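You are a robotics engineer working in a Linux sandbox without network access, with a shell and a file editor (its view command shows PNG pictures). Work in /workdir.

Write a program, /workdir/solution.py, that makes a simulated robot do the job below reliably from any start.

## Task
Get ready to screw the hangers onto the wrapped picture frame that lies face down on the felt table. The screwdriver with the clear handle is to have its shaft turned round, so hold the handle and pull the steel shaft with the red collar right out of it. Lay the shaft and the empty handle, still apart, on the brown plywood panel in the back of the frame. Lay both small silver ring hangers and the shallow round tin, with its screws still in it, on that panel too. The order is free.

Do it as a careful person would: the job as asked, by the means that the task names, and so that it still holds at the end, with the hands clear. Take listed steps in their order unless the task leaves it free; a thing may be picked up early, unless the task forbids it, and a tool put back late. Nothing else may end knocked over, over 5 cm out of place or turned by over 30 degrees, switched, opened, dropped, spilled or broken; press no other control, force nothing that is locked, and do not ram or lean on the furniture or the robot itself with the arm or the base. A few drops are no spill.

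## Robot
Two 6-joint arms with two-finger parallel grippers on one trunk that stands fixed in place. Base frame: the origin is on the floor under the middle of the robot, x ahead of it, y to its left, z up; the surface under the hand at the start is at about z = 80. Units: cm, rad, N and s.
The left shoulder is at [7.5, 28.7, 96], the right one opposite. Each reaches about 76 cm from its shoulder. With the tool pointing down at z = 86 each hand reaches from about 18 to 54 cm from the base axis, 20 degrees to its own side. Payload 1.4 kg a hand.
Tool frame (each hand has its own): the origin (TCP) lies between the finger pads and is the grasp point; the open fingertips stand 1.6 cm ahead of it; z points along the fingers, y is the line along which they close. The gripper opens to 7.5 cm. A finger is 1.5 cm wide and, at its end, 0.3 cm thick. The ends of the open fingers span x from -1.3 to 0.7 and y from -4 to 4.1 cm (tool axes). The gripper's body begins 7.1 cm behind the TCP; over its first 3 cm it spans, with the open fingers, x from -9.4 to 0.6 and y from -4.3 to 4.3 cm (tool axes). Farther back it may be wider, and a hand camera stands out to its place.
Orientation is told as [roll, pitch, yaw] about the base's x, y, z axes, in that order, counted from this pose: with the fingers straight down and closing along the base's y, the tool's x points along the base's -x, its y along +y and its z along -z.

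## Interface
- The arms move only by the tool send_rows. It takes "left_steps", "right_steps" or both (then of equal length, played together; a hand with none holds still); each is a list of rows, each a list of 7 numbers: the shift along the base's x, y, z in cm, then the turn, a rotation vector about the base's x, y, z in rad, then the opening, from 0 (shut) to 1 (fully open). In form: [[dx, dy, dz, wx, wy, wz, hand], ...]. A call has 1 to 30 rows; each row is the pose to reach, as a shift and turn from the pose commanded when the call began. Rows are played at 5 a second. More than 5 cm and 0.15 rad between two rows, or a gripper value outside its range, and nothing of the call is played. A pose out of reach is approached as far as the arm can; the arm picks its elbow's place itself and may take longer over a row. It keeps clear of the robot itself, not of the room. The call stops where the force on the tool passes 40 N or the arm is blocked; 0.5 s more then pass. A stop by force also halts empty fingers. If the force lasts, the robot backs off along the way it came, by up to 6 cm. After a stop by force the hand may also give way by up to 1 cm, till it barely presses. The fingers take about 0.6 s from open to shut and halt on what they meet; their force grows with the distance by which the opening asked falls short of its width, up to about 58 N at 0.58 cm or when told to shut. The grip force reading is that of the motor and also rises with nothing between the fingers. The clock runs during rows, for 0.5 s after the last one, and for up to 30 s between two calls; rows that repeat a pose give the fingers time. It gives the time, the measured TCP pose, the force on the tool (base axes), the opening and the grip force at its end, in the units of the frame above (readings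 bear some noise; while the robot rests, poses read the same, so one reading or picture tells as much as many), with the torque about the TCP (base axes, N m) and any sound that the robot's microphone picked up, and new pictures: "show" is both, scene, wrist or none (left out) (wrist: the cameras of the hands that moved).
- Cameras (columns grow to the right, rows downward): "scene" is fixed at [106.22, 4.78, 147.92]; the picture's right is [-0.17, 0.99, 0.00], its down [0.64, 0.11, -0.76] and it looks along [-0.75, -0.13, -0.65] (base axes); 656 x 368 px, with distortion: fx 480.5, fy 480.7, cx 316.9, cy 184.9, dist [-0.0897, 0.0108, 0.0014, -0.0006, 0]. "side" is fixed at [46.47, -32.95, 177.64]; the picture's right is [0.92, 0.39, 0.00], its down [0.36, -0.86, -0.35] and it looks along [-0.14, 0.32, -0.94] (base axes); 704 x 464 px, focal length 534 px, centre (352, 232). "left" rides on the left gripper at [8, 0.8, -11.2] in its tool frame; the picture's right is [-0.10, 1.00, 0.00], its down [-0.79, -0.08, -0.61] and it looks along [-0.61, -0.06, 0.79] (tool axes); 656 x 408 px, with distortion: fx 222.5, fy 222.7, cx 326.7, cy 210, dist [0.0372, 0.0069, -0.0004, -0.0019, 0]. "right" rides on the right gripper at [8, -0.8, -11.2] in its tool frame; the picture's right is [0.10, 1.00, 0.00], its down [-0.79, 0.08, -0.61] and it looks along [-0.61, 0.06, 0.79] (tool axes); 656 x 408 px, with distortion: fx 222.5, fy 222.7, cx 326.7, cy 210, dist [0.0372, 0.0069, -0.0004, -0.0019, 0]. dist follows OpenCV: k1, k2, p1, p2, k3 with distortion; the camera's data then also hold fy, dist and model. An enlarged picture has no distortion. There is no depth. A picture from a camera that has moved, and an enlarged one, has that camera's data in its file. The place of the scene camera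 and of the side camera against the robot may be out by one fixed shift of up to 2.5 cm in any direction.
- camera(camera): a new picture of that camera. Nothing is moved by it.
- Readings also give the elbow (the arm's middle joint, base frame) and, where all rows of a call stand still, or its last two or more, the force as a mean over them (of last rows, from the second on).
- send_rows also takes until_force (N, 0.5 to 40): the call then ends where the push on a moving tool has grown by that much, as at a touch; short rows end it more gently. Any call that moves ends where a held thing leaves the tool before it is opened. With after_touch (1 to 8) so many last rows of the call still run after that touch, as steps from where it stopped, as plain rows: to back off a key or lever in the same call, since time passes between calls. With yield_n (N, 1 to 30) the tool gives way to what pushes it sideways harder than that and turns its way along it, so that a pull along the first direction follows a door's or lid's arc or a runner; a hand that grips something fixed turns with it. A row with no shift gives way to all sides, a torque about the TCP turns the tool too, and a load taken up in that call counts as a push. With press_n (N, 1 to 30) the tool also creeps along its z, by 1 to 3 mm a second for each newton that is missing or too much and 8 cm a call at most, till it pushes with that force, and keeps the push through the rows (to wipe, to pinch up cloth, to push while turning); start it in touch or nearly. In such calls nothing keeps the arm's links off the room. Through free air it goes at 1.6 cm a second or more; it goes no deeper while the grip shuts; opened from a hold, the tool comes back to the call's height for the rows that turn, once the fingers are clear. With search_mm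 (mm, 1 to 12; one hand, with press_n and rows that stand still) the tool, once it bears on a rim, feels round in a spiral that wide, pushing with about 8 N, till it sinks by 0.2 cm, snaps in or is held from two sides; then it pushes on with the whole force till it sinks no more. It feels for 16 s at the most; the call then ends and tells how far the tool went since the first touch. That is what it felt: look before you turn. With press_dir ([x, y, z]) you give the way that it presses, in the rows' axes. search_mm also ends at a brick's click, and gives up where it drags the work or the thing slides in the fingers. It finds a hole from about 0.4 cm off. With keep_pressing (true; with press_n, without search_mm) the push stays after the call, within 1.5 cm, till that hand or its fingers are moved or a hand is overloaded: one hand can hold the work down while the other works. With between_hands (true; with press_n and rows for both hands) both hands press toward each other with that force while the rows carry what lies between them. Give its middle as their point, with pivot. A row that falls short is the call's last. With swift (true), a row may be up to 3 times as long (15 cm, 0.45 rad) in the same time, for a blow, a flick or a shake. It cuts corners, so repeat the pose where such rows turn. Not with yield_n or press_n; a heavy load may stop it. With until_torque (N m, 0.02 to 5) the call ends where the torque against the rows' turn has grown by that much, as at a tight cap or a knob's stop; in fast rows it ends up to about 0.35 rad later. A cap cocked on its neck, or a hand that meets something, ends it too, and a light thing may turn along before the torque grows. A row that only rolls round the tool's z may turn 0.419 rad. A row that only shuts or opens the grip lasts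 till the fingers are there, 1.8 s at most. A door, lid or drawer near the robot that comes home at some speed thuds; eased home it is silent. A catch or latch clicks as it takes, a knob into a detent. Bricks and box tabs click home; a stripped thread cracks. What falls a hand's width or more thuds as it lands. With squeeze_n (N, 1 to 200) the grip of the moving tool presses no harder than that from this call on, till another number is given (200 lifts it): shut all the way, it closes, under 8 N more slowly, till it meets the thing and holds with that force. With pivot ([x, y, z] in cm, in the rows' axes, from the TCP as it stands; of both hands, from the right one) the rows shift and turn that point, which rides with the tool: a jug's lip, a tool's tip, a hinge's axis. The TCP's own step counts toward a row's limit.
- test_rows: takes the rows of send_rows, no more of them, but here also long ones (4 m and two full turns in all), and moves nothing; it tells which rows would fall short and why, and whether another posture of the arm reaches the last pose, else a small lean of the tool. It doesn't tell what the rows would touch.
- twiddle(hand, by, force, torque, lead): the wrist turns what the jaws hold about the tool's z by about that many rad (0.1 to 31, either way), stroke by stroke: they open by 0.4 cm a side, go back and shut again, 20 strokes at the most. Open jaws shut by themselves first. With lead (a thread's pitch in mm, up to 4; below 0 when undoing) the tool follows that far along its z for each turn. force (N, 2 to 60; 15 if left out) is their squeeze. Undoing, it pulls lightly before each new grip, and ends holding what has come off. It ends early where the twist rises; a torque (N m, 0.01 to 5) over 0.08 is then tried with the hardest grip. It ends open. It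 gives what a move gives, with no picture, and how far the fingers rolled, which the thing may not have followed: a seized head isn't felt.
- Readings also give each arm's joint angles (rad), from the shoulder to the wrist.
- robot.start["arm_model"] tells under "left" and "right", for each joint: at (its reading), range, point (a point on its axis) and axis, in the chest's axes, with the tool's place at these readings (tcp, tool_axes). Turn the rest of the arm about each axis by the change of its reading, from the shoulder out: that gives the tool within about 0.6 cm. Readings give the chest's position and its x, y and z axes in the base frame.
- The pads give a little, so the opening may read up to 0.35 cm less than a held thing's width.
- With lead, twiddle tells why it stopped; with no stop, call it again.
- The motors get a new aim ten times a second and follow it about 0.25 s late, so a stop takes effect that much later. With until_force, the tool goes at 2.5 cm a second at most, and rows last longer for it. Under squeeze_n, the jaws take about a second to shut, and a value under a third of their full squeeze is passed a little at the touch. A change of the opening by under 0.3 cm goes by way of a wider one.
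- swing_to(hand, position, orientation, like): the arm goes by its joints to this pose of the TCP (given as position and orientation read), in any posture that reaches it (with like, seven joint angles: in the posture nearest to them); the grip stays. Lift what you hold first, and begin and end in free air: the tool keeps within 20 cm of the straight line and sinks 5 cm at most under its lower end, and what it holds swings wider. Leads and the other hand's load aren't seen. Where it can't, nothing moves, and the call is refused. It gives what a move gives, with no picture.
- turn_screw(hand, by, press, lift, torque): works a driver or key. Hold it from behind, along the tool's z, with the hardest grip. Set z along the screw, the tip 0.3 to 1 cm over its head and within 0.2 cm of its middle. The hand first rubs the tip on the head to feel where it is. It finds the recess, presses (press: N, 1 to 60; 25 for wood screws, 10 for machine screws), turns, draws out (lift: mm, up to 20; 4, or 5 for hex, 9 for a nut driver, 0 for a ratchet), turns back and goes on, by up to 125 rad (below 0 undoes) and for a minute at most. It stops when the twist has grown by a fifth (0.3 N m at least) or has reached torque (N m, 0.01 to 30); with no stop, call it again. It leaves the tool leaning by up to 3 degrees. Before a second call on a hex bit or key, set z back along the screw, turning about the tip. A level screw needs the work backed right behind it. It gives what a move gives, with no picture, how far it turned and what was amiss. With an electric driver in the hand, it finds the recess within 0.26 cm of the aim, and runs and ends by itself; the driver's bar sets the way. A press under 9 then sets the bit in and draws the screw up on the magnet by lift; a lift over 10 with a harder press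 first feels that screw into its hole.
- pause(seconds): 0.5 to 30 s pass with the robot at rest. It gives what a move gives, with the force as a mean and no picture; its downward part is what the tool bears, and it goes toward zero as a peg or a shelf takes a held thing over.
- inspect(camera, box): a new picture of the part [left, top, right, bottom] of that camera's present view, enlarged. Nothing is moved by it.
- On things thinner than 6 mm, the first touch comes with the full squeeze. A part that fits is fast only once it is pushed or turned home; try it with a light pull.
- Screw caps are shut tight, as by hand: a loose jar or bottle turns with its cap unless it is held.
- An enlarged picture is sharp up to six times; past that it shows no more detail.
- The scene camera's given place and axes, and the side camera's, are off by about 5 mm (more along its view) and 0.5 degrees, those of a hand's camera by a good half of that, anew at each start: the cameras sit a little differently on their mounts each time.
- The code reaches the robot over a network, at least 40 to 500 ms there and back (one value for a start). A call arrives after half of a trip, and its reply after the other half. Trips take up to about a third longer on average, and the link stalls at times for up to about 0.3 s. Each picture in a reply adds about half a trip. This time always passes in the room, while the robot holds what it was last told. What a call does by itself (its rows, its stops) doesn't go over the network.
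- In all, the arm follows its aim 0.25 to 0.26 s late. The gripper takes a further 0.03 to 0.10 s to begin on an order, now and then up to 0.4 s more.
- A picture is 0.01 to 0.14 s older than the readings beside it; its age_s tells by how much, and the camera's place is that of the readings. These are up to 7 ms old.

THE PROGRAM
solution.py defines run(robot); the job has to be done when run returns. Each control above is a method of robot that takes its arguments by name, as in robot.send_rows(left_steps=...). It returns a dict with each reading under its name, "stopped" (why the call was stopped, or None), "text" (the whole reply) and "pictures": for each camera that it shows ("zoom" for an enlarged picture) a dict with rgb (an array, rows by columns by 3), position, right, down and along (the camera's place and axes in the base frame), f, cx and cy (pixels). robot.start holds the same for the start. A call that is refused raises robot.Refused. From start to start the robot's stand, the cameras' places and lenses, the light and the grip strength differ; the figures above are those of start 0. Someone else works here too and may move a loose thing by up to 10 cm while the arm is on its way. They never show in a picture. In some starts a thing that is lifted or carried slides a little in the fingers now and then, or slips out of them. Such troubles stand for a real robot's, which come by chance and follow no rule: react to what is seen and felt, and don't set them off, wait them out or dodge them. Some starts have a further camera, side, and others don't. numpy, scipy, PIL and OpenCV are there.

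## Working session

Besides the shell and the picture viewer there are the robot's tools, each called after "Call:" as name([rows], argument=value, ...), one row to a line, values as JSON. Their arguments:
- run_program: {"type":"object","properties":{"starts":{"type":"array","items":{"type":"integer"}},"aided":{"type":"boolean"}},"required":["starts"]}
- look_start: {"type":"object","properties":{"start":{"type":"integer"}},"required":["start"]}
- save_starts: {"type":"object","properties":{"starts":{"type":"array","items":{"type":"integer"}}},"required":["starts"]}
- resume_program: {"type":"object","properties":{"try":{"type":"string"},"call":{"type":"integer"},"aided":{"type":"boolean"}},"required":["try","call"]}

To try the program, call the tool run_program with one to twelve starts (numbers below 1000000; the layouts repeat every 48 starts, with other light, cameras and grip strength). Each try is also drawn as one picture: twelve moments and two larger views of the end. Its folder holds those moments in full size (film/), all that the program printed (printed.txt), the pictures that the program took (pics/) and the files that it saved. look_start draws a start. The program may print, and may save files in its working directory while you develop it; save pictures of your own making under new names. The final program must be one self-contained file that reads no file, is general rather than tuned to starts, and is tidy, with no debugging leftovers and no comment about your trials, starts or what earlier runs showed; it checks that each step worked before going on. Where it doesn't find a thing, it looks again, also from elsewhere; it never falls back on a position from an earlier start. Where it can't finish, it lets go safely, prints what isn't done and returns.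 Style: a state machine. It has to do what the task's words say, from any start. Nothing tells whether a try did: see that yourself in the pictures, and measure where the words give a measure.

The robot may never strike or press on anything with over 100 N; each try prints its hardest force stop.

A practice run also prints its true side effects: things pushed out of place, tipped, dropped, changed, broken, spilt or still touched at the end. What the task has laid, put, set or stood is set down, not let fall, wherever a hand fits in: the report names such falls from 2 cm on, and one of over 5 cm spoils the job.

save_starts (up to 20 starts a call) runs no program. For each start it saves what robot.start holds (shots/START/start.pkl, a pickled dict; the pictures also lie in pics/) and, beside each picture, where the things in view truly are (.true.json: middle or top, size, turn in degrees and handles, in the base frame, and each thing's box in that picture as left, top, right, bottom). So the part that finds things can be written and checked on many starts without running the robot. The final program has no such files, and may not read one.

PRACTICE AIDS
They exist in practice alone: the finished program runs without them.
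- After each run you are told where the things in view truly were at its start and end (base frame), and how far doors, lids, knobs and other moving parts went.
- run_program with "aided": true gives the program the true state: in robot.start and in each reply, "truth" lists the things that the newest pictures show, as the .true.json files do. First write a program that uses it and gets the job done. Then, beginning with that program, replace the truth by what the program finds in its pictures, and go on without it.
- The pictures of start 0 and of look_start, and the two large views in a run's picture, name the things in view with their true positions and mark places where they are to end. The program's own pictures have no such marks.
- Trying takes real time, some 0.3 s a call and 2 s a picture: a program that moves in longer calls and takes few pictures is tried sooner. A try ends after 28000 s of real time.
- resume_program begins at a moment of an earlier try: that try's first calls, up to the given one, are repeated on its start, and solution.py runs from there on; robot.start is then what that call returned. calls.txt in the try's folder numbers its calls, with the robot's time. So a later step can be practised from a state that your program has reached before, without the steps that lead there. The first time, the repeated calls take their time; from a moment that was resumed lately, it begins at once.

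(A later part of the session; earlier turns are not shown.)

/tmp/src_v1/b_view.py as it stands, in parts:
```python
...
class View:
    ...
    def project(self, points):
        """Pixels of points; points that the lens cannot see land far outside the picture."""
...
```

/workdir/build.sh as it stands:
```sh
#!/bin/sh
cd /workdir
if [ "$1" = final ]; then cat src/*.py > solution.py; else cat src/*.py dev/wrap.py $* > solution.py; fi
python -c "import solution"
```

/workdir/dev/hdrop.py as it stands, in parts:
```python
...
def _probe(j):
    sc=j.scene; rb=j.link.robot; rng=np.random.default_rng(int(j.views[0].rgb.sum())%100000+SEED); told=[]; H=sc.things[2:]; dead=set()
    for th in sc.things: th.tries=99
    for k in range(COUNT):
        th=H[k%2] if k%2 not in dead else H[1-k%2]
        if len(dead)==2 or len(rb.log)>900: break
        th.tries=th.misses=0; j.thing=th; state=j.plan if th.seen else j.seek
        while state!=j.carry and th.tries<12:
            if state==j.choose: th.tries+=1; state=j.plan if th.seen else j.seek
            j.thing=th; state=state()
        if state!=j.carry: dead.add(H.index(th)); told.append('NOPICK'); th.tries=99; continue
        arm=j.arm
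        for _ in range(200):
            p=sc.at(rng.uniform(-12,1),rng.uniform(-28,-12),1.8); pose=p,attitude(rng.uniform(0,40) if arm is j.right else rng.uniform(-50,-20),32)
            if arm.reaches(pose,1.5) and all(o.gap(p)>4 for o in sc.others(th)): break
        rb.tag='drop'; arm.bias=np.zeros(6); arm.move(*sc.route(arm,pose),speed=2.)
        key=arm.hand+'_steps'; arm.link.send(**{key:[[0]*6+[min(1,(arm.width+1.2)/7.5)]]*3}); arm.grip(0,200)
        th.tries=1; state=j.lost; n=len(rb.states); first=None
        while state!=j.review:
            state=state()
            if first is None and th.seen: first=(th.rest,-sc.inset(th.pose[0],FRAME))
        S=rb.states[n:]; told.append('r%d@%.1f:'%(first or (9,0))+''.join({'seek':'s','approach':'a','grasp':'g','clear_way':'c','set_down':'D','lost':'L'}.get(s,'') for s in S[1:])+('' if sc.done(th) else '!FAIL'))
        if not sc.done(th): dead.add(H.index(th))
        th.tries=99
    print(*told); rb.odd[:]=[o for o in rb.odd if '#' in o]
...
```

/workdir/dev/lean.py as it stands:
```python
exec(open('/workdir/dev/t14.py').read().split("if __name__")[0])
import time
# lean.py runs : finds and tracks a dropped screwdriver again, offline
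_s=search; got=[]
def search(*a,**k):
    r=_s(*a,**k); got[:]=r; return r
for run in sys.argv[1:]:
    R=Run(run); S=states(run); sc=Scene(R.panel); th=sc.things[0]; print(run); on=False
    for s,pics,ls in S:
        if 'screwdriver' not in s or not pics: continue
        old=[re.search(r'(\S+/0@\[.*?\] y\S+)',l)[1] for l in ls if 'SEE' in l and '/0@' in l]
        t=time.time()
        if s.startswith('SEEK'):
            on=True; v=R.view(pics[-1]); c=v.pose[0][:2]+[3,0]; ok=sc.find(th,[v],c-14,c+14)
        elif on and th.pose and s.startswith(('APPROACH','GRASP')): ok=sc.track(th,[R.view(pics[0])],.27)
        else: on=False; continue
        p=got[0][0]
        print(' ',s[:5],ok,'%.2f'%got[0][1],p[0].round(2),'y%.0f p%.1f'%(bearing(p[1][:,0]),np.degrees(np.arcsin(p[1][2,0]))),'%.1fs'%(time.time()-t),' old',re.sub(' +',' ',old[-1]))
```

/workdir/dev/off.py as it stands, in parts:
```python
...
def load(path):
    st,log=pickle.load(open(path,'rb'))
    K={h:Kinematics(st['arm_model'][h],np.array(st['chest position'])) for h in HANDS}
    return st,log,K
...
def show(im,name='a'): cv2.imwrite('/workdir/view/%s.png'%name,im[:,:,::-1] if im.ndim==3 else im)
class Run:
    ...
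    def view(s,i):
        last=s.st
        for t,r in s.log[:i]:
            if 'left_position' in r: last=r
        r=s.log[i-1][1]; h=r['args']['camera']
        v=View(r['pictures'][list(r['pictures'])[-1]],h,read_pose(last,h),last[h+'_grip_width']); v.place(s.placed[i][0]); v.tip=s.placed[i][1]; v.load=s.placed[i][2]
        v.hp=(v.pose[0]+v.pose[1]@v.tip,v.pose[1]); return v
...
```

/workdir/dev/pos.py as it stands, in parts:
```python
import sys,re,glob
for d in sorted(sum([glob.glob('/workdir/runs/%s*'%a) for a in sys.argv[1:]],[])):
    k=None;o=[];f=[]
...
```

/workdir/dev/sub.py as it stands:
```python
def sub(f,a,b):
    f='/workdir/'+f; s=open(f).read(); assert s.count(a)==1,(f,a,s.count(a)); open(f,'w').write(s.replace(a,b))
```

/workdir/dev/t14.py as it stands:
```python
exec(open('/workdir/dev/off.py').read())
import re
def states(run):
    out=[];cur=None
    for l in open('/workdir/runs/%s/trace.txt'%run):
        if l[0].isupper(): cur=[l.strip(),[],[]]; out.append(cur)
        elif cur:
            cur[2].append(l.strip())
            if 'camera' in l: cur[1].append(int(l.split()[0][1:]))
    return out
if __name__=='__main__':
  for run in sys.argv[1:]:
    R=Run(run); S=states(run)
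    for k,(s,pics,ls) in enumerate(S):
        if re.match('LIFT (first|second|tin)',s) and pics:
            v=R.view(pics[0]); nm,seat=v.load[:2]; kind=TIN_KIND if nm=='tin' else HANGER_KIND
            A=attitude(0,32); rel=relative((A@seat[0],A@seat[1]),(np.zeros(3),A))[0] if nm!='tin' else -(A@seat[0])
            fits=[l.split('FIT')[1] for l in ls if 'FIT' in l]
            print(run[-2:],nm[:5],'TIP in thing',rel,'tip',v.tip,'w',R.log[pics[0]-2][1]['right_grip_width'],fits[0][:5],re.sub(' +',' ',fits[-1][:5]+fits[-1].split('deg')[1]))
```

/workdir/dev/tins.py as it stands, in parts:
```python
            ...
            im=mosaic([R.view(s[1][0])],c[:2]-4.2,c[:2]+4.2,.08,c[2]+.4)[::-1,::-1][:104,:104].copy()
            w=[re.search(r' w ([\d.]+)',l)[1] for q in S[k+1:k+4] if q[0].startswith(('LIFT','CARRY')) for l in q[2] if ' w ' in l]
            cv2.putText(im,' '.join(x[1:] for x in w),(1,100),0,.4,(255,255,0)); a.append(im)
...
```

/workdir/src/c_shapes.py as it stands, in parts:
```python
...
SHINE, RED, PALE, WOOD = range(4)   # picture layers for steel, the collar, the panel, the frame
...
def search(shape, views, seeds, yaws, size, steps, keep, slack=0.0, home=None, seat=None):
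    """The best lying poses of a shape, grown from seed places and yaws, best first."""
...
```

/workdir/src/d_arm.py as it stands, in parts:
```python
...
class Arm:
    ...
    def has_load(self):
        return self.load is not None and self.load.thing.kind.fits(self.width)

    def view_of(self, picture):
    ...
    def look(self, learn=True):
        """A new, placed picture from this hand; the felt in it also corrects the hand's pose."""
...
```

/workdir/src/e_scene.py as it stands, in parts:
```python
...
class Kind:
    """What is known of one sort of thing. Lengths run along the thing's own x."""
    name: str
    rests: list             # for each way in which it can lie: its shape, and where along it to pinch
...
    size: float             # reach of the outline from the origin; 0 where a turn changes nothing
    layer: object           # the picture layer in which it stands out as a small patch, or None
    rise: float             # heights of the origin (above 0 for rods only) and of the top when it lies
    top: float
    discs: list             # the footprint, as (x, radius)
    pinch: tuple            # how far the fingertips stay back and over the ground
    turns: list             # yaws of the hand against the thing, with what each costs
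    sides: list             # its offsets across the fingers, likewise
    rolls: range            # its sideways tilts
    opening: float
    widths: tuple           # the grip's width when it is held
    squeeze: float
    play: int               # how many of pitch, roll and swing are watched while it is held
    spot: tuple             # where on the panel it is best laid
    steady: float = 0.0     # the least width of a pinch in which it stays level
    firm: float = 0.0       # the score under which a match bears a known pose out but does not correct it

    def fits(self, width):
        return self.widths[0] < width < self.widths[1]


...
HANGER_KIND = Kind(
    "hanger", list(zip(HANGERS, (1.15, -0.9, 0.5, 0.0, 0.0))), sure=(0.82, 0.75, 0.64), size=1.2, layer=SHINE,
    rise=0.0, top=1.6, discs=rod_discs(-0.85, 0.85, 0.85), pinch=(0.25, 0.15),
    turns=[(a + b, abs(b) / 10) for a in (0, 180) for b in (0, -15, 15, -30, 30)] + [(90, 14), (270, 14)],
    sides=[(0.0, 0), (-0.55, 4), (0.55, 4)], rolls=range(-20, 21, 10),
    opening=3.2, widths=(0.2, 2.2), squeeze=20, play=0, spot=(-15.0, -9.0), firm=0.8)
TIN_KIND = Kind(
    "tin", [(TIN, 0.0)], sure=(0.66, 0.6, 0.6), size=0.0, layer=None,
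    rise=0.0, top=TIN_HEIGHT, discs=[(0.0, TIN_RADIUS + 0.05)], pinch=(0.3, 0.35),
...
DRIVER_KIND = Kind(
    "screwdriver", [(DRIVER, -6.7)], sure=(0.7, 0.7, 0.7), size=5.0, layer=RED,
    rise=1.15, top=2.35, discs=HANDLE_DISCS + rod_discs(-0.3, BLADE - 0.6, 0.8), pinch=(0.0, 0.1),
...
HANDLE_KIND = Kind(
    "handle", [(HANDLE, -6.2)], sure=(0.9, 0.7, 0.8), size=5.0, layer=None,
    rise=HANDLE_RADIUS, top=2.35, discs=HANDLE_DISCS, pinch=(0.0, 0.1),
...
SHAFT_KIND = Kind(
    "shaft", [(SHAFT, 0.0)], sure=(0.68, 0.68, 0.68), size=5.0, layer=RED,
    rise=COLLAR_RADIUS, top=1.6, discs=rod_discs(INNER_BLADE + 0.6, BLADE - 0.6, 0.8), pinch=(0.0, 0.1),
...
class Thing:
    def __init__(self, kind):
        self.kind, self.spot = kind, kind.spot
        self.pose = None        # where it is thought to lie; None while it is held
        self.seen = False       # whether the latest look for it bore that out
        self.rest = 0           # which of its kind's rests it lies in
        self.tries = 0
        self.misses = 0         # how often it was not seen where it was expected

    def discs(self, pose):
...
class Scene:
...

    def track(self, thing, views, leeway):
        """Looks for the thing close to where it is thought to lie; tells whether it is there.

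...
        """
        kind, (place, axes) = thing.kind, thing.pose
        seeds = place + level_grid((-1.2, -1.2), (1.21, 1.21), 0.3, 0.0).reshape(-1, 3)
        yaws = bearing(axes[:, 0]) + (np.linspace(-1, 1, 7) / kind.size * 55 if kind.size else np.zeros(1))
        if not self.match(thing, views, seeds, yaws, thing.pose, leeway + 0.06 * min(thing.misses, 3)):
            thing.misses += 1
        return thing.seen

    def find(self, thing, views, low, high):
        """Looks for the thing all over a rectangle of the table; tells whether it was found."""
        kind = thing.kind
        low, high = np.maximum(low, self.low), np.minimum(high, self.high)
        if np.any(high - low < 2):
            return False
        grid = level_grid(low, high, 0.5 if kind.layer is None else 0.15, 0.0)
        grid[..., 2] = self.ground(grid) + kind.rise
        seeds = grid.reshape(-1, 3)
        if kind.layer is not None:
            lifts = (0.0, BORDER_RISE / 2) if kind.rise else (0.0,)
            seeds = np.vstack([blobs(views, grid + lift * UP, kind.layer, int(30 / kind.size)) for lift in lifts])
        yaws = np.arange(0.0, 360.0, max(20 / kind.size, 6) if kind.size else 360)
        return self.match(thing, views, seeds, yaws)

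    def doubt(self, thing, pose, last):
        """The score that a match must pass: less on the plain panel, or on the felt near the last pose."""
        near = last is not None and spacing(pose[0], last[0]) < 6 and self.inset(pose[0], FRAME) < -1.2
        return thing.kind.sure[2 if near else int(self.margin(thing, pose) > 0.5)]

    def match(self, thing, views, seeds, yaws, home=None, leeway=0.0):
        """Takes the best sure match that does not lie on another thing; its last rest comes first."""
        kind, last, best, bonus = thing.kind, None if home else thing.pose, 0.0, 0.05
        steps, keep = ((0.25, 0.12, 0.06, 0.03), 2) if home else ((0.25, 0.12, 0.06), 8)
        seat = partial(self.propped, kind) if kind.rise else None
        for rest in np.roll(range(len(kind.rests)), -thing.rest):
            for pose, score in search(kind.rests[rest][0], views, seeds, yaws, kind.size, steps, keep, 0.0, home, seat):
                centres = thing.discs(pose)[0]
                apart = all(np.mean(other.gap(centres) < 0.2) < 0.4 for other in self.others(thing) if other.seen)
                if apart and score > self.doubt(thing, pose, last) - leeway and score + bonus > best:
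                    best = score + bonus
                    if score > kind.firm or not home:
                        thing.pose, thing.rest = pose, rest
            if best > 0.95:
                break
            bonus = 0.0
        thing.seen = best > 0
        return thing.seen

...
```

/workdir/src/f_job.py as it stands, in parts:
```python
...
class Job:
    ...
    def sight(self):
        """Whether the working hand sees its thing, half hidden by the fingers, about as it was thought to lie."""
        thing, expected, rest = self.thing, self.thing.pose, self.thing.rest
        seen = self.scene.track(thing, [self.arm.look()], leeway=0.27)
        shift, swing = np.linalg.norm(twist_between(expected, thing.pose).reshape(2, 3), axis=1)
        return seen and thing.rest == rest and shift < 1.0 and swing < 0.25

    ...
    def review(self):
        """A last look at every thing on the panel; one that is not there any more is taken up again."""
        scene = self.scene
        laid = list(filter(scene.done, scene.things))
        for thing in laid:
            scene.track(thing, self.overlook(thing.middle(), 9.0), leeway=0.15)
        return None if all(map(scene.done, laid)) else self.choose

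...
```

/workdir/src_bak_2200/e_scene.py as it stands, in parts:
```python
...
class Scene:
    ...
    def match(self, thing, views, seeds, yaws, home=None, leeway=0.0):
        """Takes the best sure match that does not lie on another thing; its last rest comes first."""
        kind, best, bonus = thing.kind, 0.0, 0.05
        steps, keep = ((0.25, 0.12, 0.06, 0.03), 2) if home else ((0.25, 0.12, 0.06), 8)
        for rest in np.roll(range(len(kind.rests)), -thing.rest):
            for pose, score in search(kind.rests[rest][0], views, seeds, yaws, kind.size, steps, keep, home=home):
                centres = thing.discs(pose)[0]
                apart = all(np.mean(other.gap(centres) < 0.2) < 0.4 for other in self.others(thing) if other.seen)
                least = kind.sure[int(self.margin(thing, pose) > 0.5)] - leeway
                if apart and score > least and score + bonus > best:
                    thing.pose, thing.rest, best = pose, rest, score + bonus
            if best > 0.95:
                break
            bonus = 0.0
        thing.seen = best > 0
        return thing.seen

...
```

```bash
cd /workdir && cat > dev/hfail.py <<'E'
exec(open('/workdir/dev/t14.py').read().split("if __name__")[0])
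import os
# hfail.py prefix : every approach/grasp of a hanger, with its scores and outcome
for d in sorted(glob.glob('/workdir/runs/%s*'%sys.argv[1])):
    S=states(os.path.basename(d)); print(os.path.basename(d)); prev=''
    for k,(s,pics,ls) in enumerate(S):
        see=[re.search(r'SEE hanger (\w)\w+ rest (\d) ?([\d.]*)',l) for l in ls if 'SEE hanger' in l]
        t=see and '%sr%s%s'%(see[-1][1],see[-1][2],see[-1][3][1:]) or '-'
        if s.startswith('SEEK'): prev=t+('x%d'%len(see) if len(see)>1 else '')
        if s.startswith('APPROACH'):
            prev+=' a'+t
            if not S[k+1][0].startswith('GRASP'): print('  ',prev,'#%d'%pics[0]); prev=''
        if s.startswith('GRASP'):
            w=[re.search(r' w ([\d.]+)',l)[1] for l in ls if ' w ' in l][-1]; st=[l[7:] for l in ls if l.startswith('settle')][-1]
            if not S[k+1][0].startswith('LIFT') or float(w)<1: print('  ',prev,'g'+t,'w',w,re.sub(' +',' ',st),S[k+1][0][:4],'#%s'%pics[:1],re.sub(' +',' ',s[12:]))
            prev=''
E
python dev/hfail.py 023
```

```text
023_start0
   Tr1.98 aTr1.65 gFr1.46 w 3.23 [-0.11 -0.07 -0.21] BACK #[46]  right [40.69 -6.76 84.39]
   Tr1.98 aTr1.61 gFr1.43 w 3.2 [-0.22 -0.09 -0.21] BACK #[55]  right [40.74 -6.72 84.53]
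   Tr1.98 aTr1.70 gFr1.43 w 3.19 [-0.05 -0.12 -0.23] BACK #[64]  right [40.73 -6.91 84.38]
   Tr1.98 aTr1.61 gFr1.36 w 3.19 [-0.08 -0.16 -0.14] BACK #[74]  right [40.83 -6.68 84.3 ]
   Tr2.84 aTr1.95 #164
    aTr1.97 gTr1.64 w 0.11 [-0.02 -0.03 -0.02] BACK #[169]  right [36.37 -4.55 84.35]
   Tr0.84x3 aFr0.50 #180
   Tr0.67 aTr0.53 gTr0.55 w 0.61 [ 0.05 -0.03 0. ] LIFT #[187]  right [36.14 -5.04 84.24]
   Tr1.92 aTr1.98 gFr1.51 w 3.2 [ 0.03 -0.07 -0.14] BACK #[217]  right [32.84 -6.06 84.35]
    aFr0.43 #241
   Tr4.98x4 aTr4.70 gTr4.72 w 0.59 [ 0.14 -0.02 0.14] LIFT #[254]  left [32.22 14.44 86.26]
023_start1
   Tr2.92 aTr2.86 gTr2.87 w 0.41 [-0.08 0.25 0.5 ] LIFT #[105]  right [43.04 -0.68 84.25]
    aTr1.58 gFr1.48 w 3.2 [-0.04 0.11 -0.05] BACK #[122]  left [36.81 19.23 86.1 ]
   Tr2.97 aTr2.75 gFr2.47 w 3.18 [-0.03 -0.06 -0.08] BACK #[131]  left [36. 13.99 86.25]
   Tr2.99 aTr2.68 gTr2.44 w 0.0 [0.12 0.01 0.53] BACK #[140]  left [36.17 13.72 86.22]
   Tr1.00 aFr1.41 #164
    aTr2.73 gTr2.81 w 3.19 [-0.05 0.04 -0.02] BACK #[187]  left [38.13 13.52 86.14]
   Tr2.86 aTr1.97 #236
    aTr1.98 gTr1.66 w 0.1 [-0.11 0.12 0.06] BACK #[241]  right [42.94 -0.33 83.96]
   Tr1.74x6 aFr1.52 #260
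   Tr0.85x2 aTr0.62 gTr0.53 w 0.0 [-0.05 -0.09 0.19] BACK #[270]  left [34.58 8.61 86.39]
   Tr0.99x2 aTr0.65 gTr0.53 w 0.03 [ 0.04 -0.17 0.11] BACK #[318]  left [36.73 8.98 86.27]
   Tr2.00 aTr2.89 gFr2.53 w 3.21 [-0.12 -0.02 -0.19] BACK #[404]  left [46.43 3.77 86.8 ]
023_start2
   Tr0.96 aTr0.81 gTr0.73 w 0.29 [0.03 0.12 0.38] LIFT #[46]  right [49.51 -4.87 84.42]
   Tr1.92 aTr0.67 gTr0.59 w 0.0 [-0.09 -0.09 -0.08] BACK #[94]  left [37.26 9.11 86.4 ]
   Tr1.91 aTr1.66 gFr1.55 w 3.21 [ 0.13 -0.02 0.34] BACK #[119]  left [48.73 2.17 86.14]
    aFr1.34 #139
   Tr1.92 aFr1.39 #143
   Tr1.95 aFr1.40 #162
    aFr1.47 #181
   Tr1.93 aFr1.43 #200
   Tr1.88 aFr1.39 #204
    aTr1.56 gFr1.48 w 3.2 [ 0.11 0.04 -0.3 ] BACK #[228]  left [35.64 12.45 86.29]
   Tr2.98 aTr2.87 gFr2.52 w 3.18 [-0.25 0.05 -0.18] BACK #[318]  right [41.94 -0.65 86.55]
   Tr2.97 aTr2.86 gFr2.48 w 3.21 [-0.11 -0.14 -0.2 ] BACK #[327]  right [42.17 0.07 86.66]
```

```bash
cd /workdir && python - <<'E'
exec(open('/workdir/dev/t14.py').read().split("if __name__")[0])
import os
ims=[]
for run,calls in (('023_start1',(241,260,270,318,140)),('023_start2',(94,143,200,46)),('023_start0',(169,180,46))):
    R=Run(run); S=states(run)
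    for c in calls:
        k=[i for i,s in enumerate(S) if c in s[1]][0]
        a=max(i for i in range(k+1) if S[i][0].startswith('APPROACH')); q=max(i for i in range(a) if S[i][1])
        m=re.search(r'([\d.]+)/\d@\[(.*?)\] y(-?\d+)',[l for l in S[a][2] if 'SEE' in l][0]); P=np.array([float(x) for x in m[2].split()])+[0,0,.4]
        for i in (S[q][1][-1],S[a][1][0],c):
            v=R.view(i); u=v.project(P).astype(int); im=cv2.copyMakeBorder(v.rgb,300,300,300,300,0)[u[1]+265:u[1]+335,u[0]+265:u[0]+335]
            im=cv2.resize(im,None,fx=2,fy=2,interpolation=cv2.INTER_CUBIC); cv2.putText(im,'%s #%d'%(run[-1],i),(3,12),0,.4,(255,255,0)); ims.append(im)
show(np.vstack([np.hstack(ims[k:k+9]) for k in range(0,36,9)]))
F=[]
for d in glob.glob('/workdir/runs/02[0-3]*'):
    st=''
    for l in open(d+'/trace.txt'):
        if l[0].isupper(): st=l
        m=re.search(r' w ([\d.]+) ([\d.]+)',l)
        if m and st.startswith(('CARRY','LIFT','PRESENT')) and float(m[1])>.05 and 'STOP' not in l: F.append((float(m[2]),float(m[1]),st.split()[1]))
print(sorted(F)[:12])
E
```

```text
[(0.0, 0.09, 'hanger'), (0.0, 1.8, 'hanger'), (0.0, 2.3, 'hanger'), (0.0, 2.3, 'hanger'), (0.0, 2.31, 'hanger'), (0.0, 2.56, 'hanger'), (0.0, 2.58, 'hanger'), (0.0, 2.58, 'hanger'), (0.0, 2.6, 'hanger'), (0.0, 2.62, 'hanger'), (0.0, 2.64, 'hanger'), (0.0, 2.64, 'hanger')]
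```

View /workdir/view/a.png

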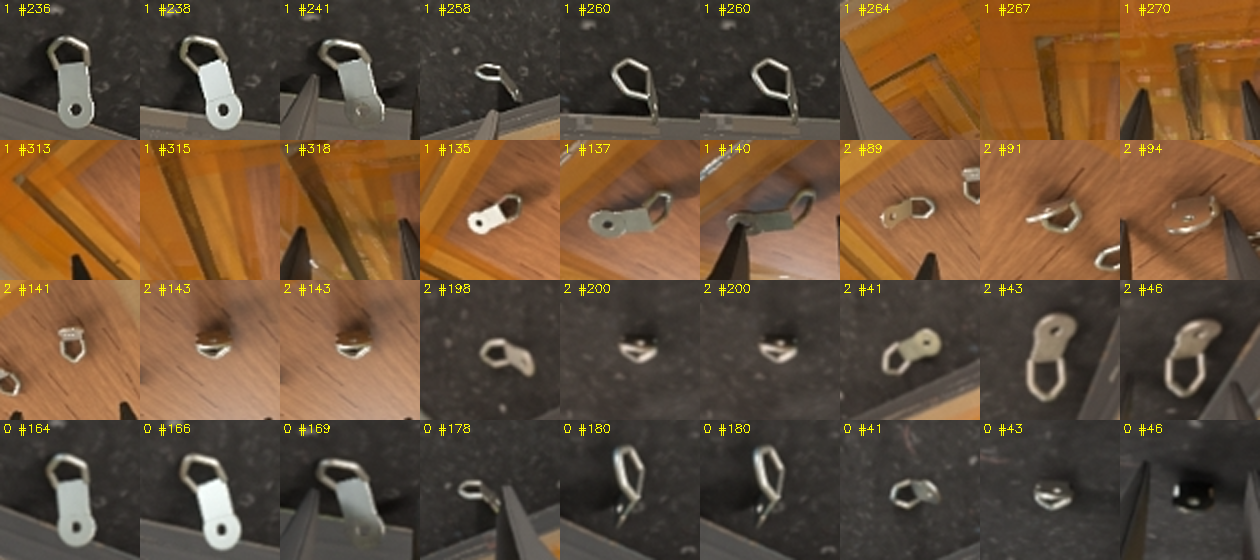

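```bash
cd /workdir && python - <<'E'
exec(open('dev/sub.py').read())
A,S,J='src/d_arm.py','src/e_scene.py','src/f_job.py'
sub(S,'''        self.misses = 0         # how often it was not seen where it was expected
''','')
sub(S,'''    def track(self, thing, views, leeway):
        """Looks for the thing close to where it is thought to lie; tells whether it is there.

        Bare steel can mirror something dark, so a little less of it need show after every miss.
        """
''','''    def track(self, thing, views, least):
        """Looks for the thing close to where it is thought to lie; tells whether it scores that much there."""
''')
sub(S,'''        if not self.match(thing, views, seeds, yaws, thing.pose, leeway + 0.06 * min(thing.misses, 3)):
            thing.misses += 1
        return thing.seen
''','''        return self.match(thing, views, seeds, yaws, lambda pose: least, thing.pose)
''')
sub(S,"        return self.match(thing, views, seeds, yaws)\n","        return self.match(thing, views, seeds, yaws, partial(self.doubt, thing, thing.pose))\n")
sub(S,'''    def doubt(self, thing, pose, last):
        """The score that a match must pass:''','''    def doubt(self, thing, last, pose):
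        """The score that a find must pass:''')
sub(S,"yaws, home=None, leeway=0.0):","yaws, doubt, home=None):")
sub(S,"kind, last, best, bonus = thing.kind, None if home else thing.pose, 0.0, 0.05","kind, best, bonus = thing.kind, 0.0, 0.05")
sub(S,"score > self.doubt(thing, pose, last) - leeway and","score > doubt(pose) and")
sub(S,'''    sure: tuple             # the score from which a match counts: anywhere, on the panel, close to where it was
''','''    sure: tuple             # the score from which a find counts: anywhere, on the panel, close to where it was
    faint: float            # the score that shows it to be still there, though half hidden or mirroring the dark
''')
sub(S,"sure=(0.82, 0.75, 0.64), size=1.2, layer=SHINE,\n    rise","sure=(0.82, 0.75, 0.64), faint=0.32,\n    size=1.2, layer=SHINE, rise")
sub(S,"sure=(0.66, 0.6, 0.6),","sure=(0.66, 0.6, 0.6), faint=0.36,")
sub(S,"sure=(0.7, 0.7, 0.7),","sure=(0.7, 0.7, 0.7), faint=0.43,")
sub(S,"sure=(0.9, 0.7, 0.8),","sure=(0.9, 0.7, 0.8), faint=0.48,")
sub(S,"sure=(0.68, 0.68, 0.68),","sure=(0.68, 0.68, 0.68), faint=0.41,")
sub(S,"widths=(0.2, 2.2)","widths=(0.07, 2.2)")
sub(J,"[self.arm.look()], leeway=0.27)","[self.arm.look()], thing.kind.faint)")
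sub(J,"9.0), leeway=0.15)","9.0), thing.kind.faint + 0.2)")
sub(A,'''        return self.load is not None and self.load.thing.kind.fits(self.width)
''','''        squeezing = self.link.readings[self.hand + "_grasp_force"] > 2
        return self.load is not None and squeezing and self.load.thing.kind.fits(self.width)
''')
sub('dev/hdrop.py',"th.tries=th.misses=0","th.tries=0")
sub('dev/lean.py',"[R.view(pics[0])],.27)","[R.view(pics[0])],.43)")
E
python - <<'E'
import glob,re
F=[]
for d in glob.glob('/workdir/runs/01[0-2]*')+glob.glob('/workdir/runs/02[0-1]*'):
    st=''
    for l in open(d+'/trace.txt'):
        if l[0].isupper(): st=l
        m=re.search(r' w ([\d.]+) ([\d.]+)',l)
        if m and st.startswith(('CARRY','LIFT','PRESENT','PULL','PINCH')) and .1<float(m[1])<2.5 and 'STOP' not in l: F.append((float(m[2]),float(m[1]),st.split()[1]))
print(len(F),sorted(F)[:10])
E
./build.sh dev/hdrop.py
```

```text
1110 [(15.1, 1.45, 'hanger'), (15.6, 1.41, 'hanger'), (15.6, 1.41, 'hanger'), (15.7, 1.41, 'hanger'), (15.7, 1.42, 'hanger'), (15.7, 1.45, 'hanger'), (15.7, 1.45, 'hanger'), (15.8, 1.41, 'hanger'), (15.8, 1.42, 'hanger'), (15.8, 1.42, 'hanger')]
```

Call:
run_program(starts=[0,1,2,3,5,7], aided=true)

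```text
start 0: the program ran to its end; ended at 521 s after 260 calls; force stops 0; side effects: none; picture: runs/024_start0/film.png
truly, at the start (base frame, cm): screwdriver middle [52.9, -16.4, 81.2], turned 3.0 degrees; frame back top [45.0, 17.5, 82.1], turned -90.0 degrees; picture hanger middle [46.9, -11.0, 80.7], turned 0.0 degrees; picture hanger middle [39.9, -13.0, 80.7], turned 0.0 degrees; screw tin middle [43.0, -27.0, 80.7], turned -90.0 degrees; wrapped picture frame middle [45.0, 17.5, 81.3], turned -90.0 degrees; cardboard strip middle [49.9, -46.5, 80.1], turned -90.0 degrees; wood screw middle [41.8, -27.6, 80.6], turned 25.0 degrees; wood screw middle [44.2, -28.8, 80.6], turned -179.0 degrees; hanging cord middle [47.2, -66.7, 80.2]; stapler base middle [56.7, -46.5, 80.2], turned to 0.1 degrees (shut 170.0, open 0.0); screwdriver shaft middle [52.8, -11.0, 81.1], turned 3.0 degrees; stapler middle [60.3, -37.6, 80.5], turned 68.0 degrees; stapler handle middle [61.0, -35.9, 82.2], turned to -0.0 degrees (shut 0.0, open 8.0)
truly, at the end (base frame, cm): screwdriver middle [52.9, -16.4, 81.2], turned 3.0 degrees; frame back top [45.0, 17.5, 82.1], turned -90.0 degrees; picture hanger middle [31.6, 8.7, 82.2], turned -27.0 degrees; picture hanger middle [31.7, 13.7, 82.8], turned 60.0 degrees; screw tin middle [43.0, -27.0, 80.7], turned -90.0 degrees; wrapped picture frame middle [45.0, 17.5, 81.3], turned -90.0 degrees; cardboard strip middle [49.9, -46.5, 80.1], turned -90.0 degrees; stapler base middle [56.7, -46.5, 80.2], turned to 0.1 degrees (shut 170.0, open 0.0); stapler handle middle [61.0, -35.9, 82.2], turned to -0.0 degrees (shut 0.0, open 8.0); stapler middle [60.3, -37.6, 80.5], turned 68.0 degrees; screwdriver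 shaft middle [52.8, -11.0, 81.1], turned 3.0 degrees; hanging cord middle [47.2, -66.7, 80.2]
truly, parts that move: stapler base turns from 170 (shut) to 0 (open) degrees: 0.1 at the start, 0.1 to 0.1 on the way, 0.1 at the end; stapler handle turns from 0 (shut) to 8 (open) degrees: -0 at the start, -0 to -0 on the way, -0 at the end
r0@4.3:sagD r1@-7.2:sagD r2@-6.6:sagD r1@3.4:sagD r2@5.2:sagD r0@-3.1:sagD r2@-2.6:sagD r0@-1.9:sagD
Not done: screwdriver, tin

start 1: the program ran to its end; ended at 577 s after 281 calls; force stops 0; side effects: none; picture: runs/024_start1/film.png
truly, at the start (base frame, cm): screwdriver middle [57.9, -11.4, 81.2], turned 3.0 degrees; frame back top [50.0, 22.5, 82.1], turned -90.0 degrees; picture hanger middle [51.9, -6.0, 80.7], turned 0.0 degrees; picture hanger middle [44.9, -8.0, 80.7], turned 0.0 degrees; screw tin middle [48.0, -22.0, 80.7], turned -90.0 degrees; wrapped picture frame middle [50.0, 22.5, 81.3], turned -90.0 degrees; screwdriver shaft middle [57.8, -6.0, 81.1], turned 3.0 degrees; cardboard strip middle [54.9, -41.5, 80.1], turned -90.0 degrees; stapler handle middle [66.0, -30.9, 82.2], turned to -0.0 degrees (shut 0.0, open 8.0); stapler middle [65.3, -32.6, 80.5], turned 68.0 degrees
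truly, at the end (base frame, cm): screwdriver middle [57.9, -11.4, 81.2], turned 3.0 degrees; frame back top [50.0, 22.4, 82.1], turned -90.0 degrees; picture hanger middle [37.1, 17.6, 83.0], turned 163.0 degrees; picture hanger middle [36.1, 13.9, 82.2], turned 176.0 degrees; screw tin middle [48.0, -22.0, 80.7], turned -90.0 degrees; wrapped picture frame middle [50.0, 22.4, 81.3], turned -90.0 degrees; cardboard strip middle [54.9, -41.5, 80.1], turned -90.0 degrees; stapler base middle [61.7, -41.5, 80.2], turned to 0.1 degrees (shut 170.0, open 0.0); hanging cord middle [52.2, -61.7, 80.2]
truly, parts that move: stapler handle turns from 0 (shut) to 8 (open) degrees: -0 at the start, -0 to -0 on the way, -0 at the end; stapler base turns from 170 (shut) to 0 (open) degrees: 0.1 at the start, 0.1 to 0.1 on the way, 0.1 at the end
r0@4.2:sagD r0@-4.0:sagD r0@2.1:saagD r1@5.3:sagD r2@-2.4:sagD r0@-7.0:sagsagD r2@-4.3:sagD r1@-2.3:sagD
Not done: screwdriver, tin

start 2: the program ran to its end; ended at 648 s after 287 calls; force stops 0; side effects: none; picture: runs/024_start2/film.png
truly, at the start (base frame, cm): screwdriver middle [57.9, -16.4, 81.2], turned 3.0 degrees; frame back top [50.0, 17.5, 82.1], turned -90.0 degrees; picture hanger middle [51.9, -11.0, 80.7], turned 0.0 degrees; picture hanger middle [44.9, -13.0, 80.7], turned 0.0 degrees; screw tin middle [48.0, -27.0, 80.7], turned -90.0 degrees; wrapped picture frame middle [50.0, 17.5, 81.3], turned -90.0 degrees; screwdriver shaft middle [57.8, -11.0, 81.1], turned 3.0 degrees; cardboard strip middle [54.9, -46.5, 80.1], turned -90.0 degrees
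truly, at the end (base frame, cm): screwdriver middle [57.9, -16.4, 81.2], turned 3.0 degrees; frame back top [50.0, 17.5, 82.1], turned -90.0 degrees; picture hanger middle [36.3, 8.1, 83.0], turned -136.0 degrees; picture hanger middle [37.5, 12.9, 82.2], turned -10.0 degrees; screw tin middle [48.0, -27.0, 80.7], turned -90.0 degrees; wrapped picture frame middle [50.0, 17.5, 81.3], turned -90.0 degrees; cardboard strip middle [54.9, -46.5, 80.1], turned -90.0 degrees
truly, parts that move: stapler handle turns from 0 (shut) to 8 (open) degrees: -0 at the start, -0 to -0 on the way, -0 at the end; stapler base turns from 170 (shut) to 0 (open) degrees: 0.1 at the start, 0.1 to 0.1 on the way, 0.1 at the end
r1@3.7:sagD r0@-3.8:sagD r1@7.5:sagD r0@5.0:sagD r2@1.5:saagD r0@2.9:sagD r0@3.6:sagD r3@-7.7:saagD
Not done: screwdriver, tin

start 3: the program ran to its end; ended at 783 s after 332 calls; force stops 0; side effects: none; picture: runs/024_start3/film.png
truly, at the start (base frame, cm): screwdriver middle [52.9, -16.4, 81.2], turned 3.0 degrees; frame back top [45.0, 17.5, 82.1], turned -90.0 degrees; picture hanger middle [46.9, -11.0, 80.7], turned 0.0 degrees; picture hanger middle [39.9, -13.0, 80.7], turned 0.0 degrees; screw tin middle [43.0, -27.0, 80.7], turned -90.0 degrees; wrapped picture frame middle [45.0, 17.5, 81.3], turned -90.0 degrees; cardboard strip middle [49.9, -46.5, 80.1], turned -90.0 degrees; wood screw middle [41.8, -27.6, 80.6], turned 25.0 degrees; hanging cord middle [47.2, -66.7, 80.2]; stapler base middle [56.7, -46.5, 80.2], turned to 0.1 degrees (shut 170.0, open 0.0); screwdriver shaft middle [52.8, -11.0, 81.1], turned 3.0 degrees; stapler middle [60.3, -37.6, 80.5], turned 68.0 degrees; stapler handle middle [61.0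, -35.9, 82.2], turned to -0.0 degrees (shut 0.0, open 8.0)
truly, at the end (base frame, cm): screwdriver middle [52.9, -16.4, 81.2], turned 3.0 degrees; frame back top [45.0, 17.5, 82.1], turned -90.0 degrees; picture hanger middle [36.0, -3.2, 80.1], turned -5.0 degrees; picture hanger middle [31.7, 8.7, 82.2], turned 154.0 degrees; screw tin middle [43.0, -27.0, 80.7], turned -90.0 degrees; wrapped picture frame middle [45.0, 17.5, 81.3], turned -90.0 degrees; cardboard strip middle [49.9, -46.5, 80.1], turned -90.0 degrees; stapler base middle [56.7, -46.5, 80.2], turned to 0.1 degrees (shut 170.0, open 0.0); stapler handle middle [61.0, -35.9, 82.2], turned to -0.0 degrees (shut 0.0, open 8.0); stapler middle [60.3, -37.6, 80.5], turned 68.0 degrees; screwdriver shaft middle [52.8, -11.0, 81.1], turned 3.0 degrees; hanging cord middle [47.2, -66.7, 80.2]
truly, parts that move: stapler base turns from 170 (shut) to 0 (open) degrees: 0.1 at the start, 0.1 to 0.1 on the way, 0.1 at the end; stapler handle turns from 0 (shut) to 8 (open) degrees: -0 at the start, -0 to -0 on the way, -0 at the end
r0@-7.3:sagD r2@4.9:sagD r0@2.5:sagD r0@1.6:sagD r0@6.4:sagD r1@-3.2:sagD r1@1.3:sagsagscscscscsagLscscs!FAIL r2@-3.5:sagD
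Not done: screwdriver, tin, hanger

start 5: the program ran to its end; ended at 636 s after 278 calls; force stops 0; side effects: none; picture: runs/024_start5/film.png
truly, at the start (base frame, cm): screwdriver middle [57.9, -16.4, 81.2], turned 3.0 degrees; frame back top [50.0, 17.5, 82.1], turned -90.0 degrees; picture hanger middle [51.9, -11.0, 80.7], turned 0.0 degrees; picture hanger middle [44.9, -13.0, 80.7], turned 0.0 degrees; screw tin middle [48.0, -27.0, 80.7], turned -90.0 degrees; wrapped picture frame middle [50.0, 17.5, 81.3], turned -90.0 degrees; wood screw middle [46.8, -27.6, 80.6], turned 25.0 degrees; cardboard strip middle [54.9, -46.5, 80.1], turned -90.0 degrees; hanging cord middle [52.2, -66.7, 80.2]; stapler base middle [61.7, -46.5, 80.2], turned to 0.1 degrees (shut 170.0, open 0.0); screwdriver shaft middle [57.8, -11.0, 81.1], turned 3.0 degrees
truly, at the end (base frame, cm): screwdriver middle [57.9, -16.4, 81.2], turned 3.0 degrees; frame back top [50.0, 17.5, 82.1], turned -90.0 degrees; picture hanger middle [36.4, 8.9, 83.0], turned 49.0 degrees; picture hanger middle [36.9, 13.1, 82.2], turned -22.0 degrees; screw tin middle [48.0, -27.0, 80.7], turned -90.0 degrees; wrapped picture frame middle [50.0, 17.5, 81.3], turned -90.0 degrees; cardboard strip middle [54.9, -46.5, 80.1], turned -90.0 degrees; stapler base middle [61.7, -46.5, 80.2], turned to 0.1 degrees (shut 170.0, open 0.0)
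truly, parts that move: stapler base turns from 170 (shut) to 0 (open) degrees: 0.1 at the start, 0.1 to 0.1 on the way, 0.1 at the end; stapler handle turns from 0 (shut) to 8 (open) degrees: -0 at the start, -0 to -0 on the way, -0 at the end
r0@-7.4:sagD r0@3.6:sagD r0@-2.0:sagD r0@4.5:sagD r1@-1.0:sagD r2@-8.3:sagD r2@3.9:saagD r2@-8.1:sagD
Not done: screwdriver, tin

start 7: the program ran to its end; ended at 639 s after 308 calls; force stops 0; side effects: none; picture: runs/024_start7/film.png
truly, at the start (base frame, cm): screwdriver middle [57.9, -11.4, 81.2], turned 3.0 degrees; frame back top [50.0, 22.5, 82.1], turned -90.0 degrees; picture hanger middle [51.9, -6.0, 80.7], turned 0.0 degrees; picture hanger middle [44.9, -8.0, 80.7], turned 0.0 degrees; screw tin middle [48.0, -22.0, 80.7], turned -90.0 degrees; wrapped picture frame middle [50.0, 22.5, 81.3], turned -90.0 degrees; cardboard strip middle [54.9, -41.5, 80.1], turned -90.0 degrees; wood screw middle [46.8, -22.6, 80.6], turned 25.0 degrees; hanging cord middle [52.2, -61.7, 80.2]; wood screw middle [49.2, -23.8, 80.6], turned -179.0 degrees; wood screw middle [47.4, -20.5, 80.6], turned -50.0 degrees; stapler base middle [61.7, -41.4, 80.2], turned to 0.1 degrees (shut 170.0, open 0.0); screwdriver shaft middle [57.8, -5.9, 81.1], turned 3.0 degrees
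truly, at the end (base frame, cm): screwdriver middle [57.9, -11.4, 81.2], turned 3.0 degrees; frame back top [50.0, 22.5, 82.1], turned -90.0 degrees; picture hanger middle [38.7, 17.5, 83.0], turned -24.0 degrees; picture hanger middle [36.8, 13.9, 83.0], turned 154.0 degrees; screw tin middle [48.0, -22.0, 80.7], turned -90.0 degrees; wrapped picture frame middle [50.0, 22.5, 81.3], turned -90.0 degrees; cardboard strip middle [54.9, -41.5, 80.1], turned -90.0 degrees; stapler base middle [61.7, -41.4, 80.2], turned to 0.1 degrees (shut 170.0, open 0.0); hanging cord middle [52.2, -61.7, 80.2]
truly, parts that move: stapler base turns from 170 (shut) to 0 (open) degrees: 0.1 at the start, 0.1 to 0.1 on the way, 0.1 at the end; stapler handle turns from 0 (shut) to 8 (open) degrees: -0 at the start, -0 to -0 on the way, -0 at the end
r1@5.5:sagD r0@3.4:sagD r1@-3.5:sagD r0@4.4:sagD r0@-3.6:sagD r0@4.8:sagD r0@1.2:sagsagDsagD r1@-3.3:sagD
Not done: screwdriver, tin
```

```bash
cd /workdir && ./build.sh && wc -l solution.py src/*.py && cat build.sh && ls dev
```

```text
  1509 solution.py
   133 src/a_geom.py
   260 src/b_view.py
   212 src/c_shapes.py
   143 src/d_arm.py
   298 src/e_scene.py
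   402 src/f_job.py
  2957 total
#!/bin/sh
cd /workdir
if [ "$1" = final ]; then cat src/*.py > solution.py; else cat src/*.py dev/wrap.py $* > solution.py; fi
python -c "import solution"
base.py
c5.pkl
cal1.pkl
cal2.pkl
cal6.pkl
cal7.pkl
crops.py
drop.py
e1.py
e2.py
e3.py
end.py
errs.pkl
fit1.py
fr.py
hdrop.py
hfail.py
j1.py
j2.py
k1.py
k2.py
kin.py
lc.py
lean.py
lm.py
lt.py
mkprobe.py
mont.py
off.py
ov.py
pos.py
probe.py
profile.py
reg1.py
scramble.py
sub.py
sum.py
summ.py
t1.py
t10.py
t11.py
t12.py
t13.py
t14.py
t15.py
t16.py
t17.py
t18.py
t19.py
t2.py
t20.py
t21.py
t22.py
t23.py
t3.py
t30.py
t31.py
t32.py
t33.py
t34.py
t4.py
t5.py
t6.py
t7.py
t8.py
t9.py
tile.py
tinprobe.py
tins.py
tr.sh
vis.py
wrap.py
```

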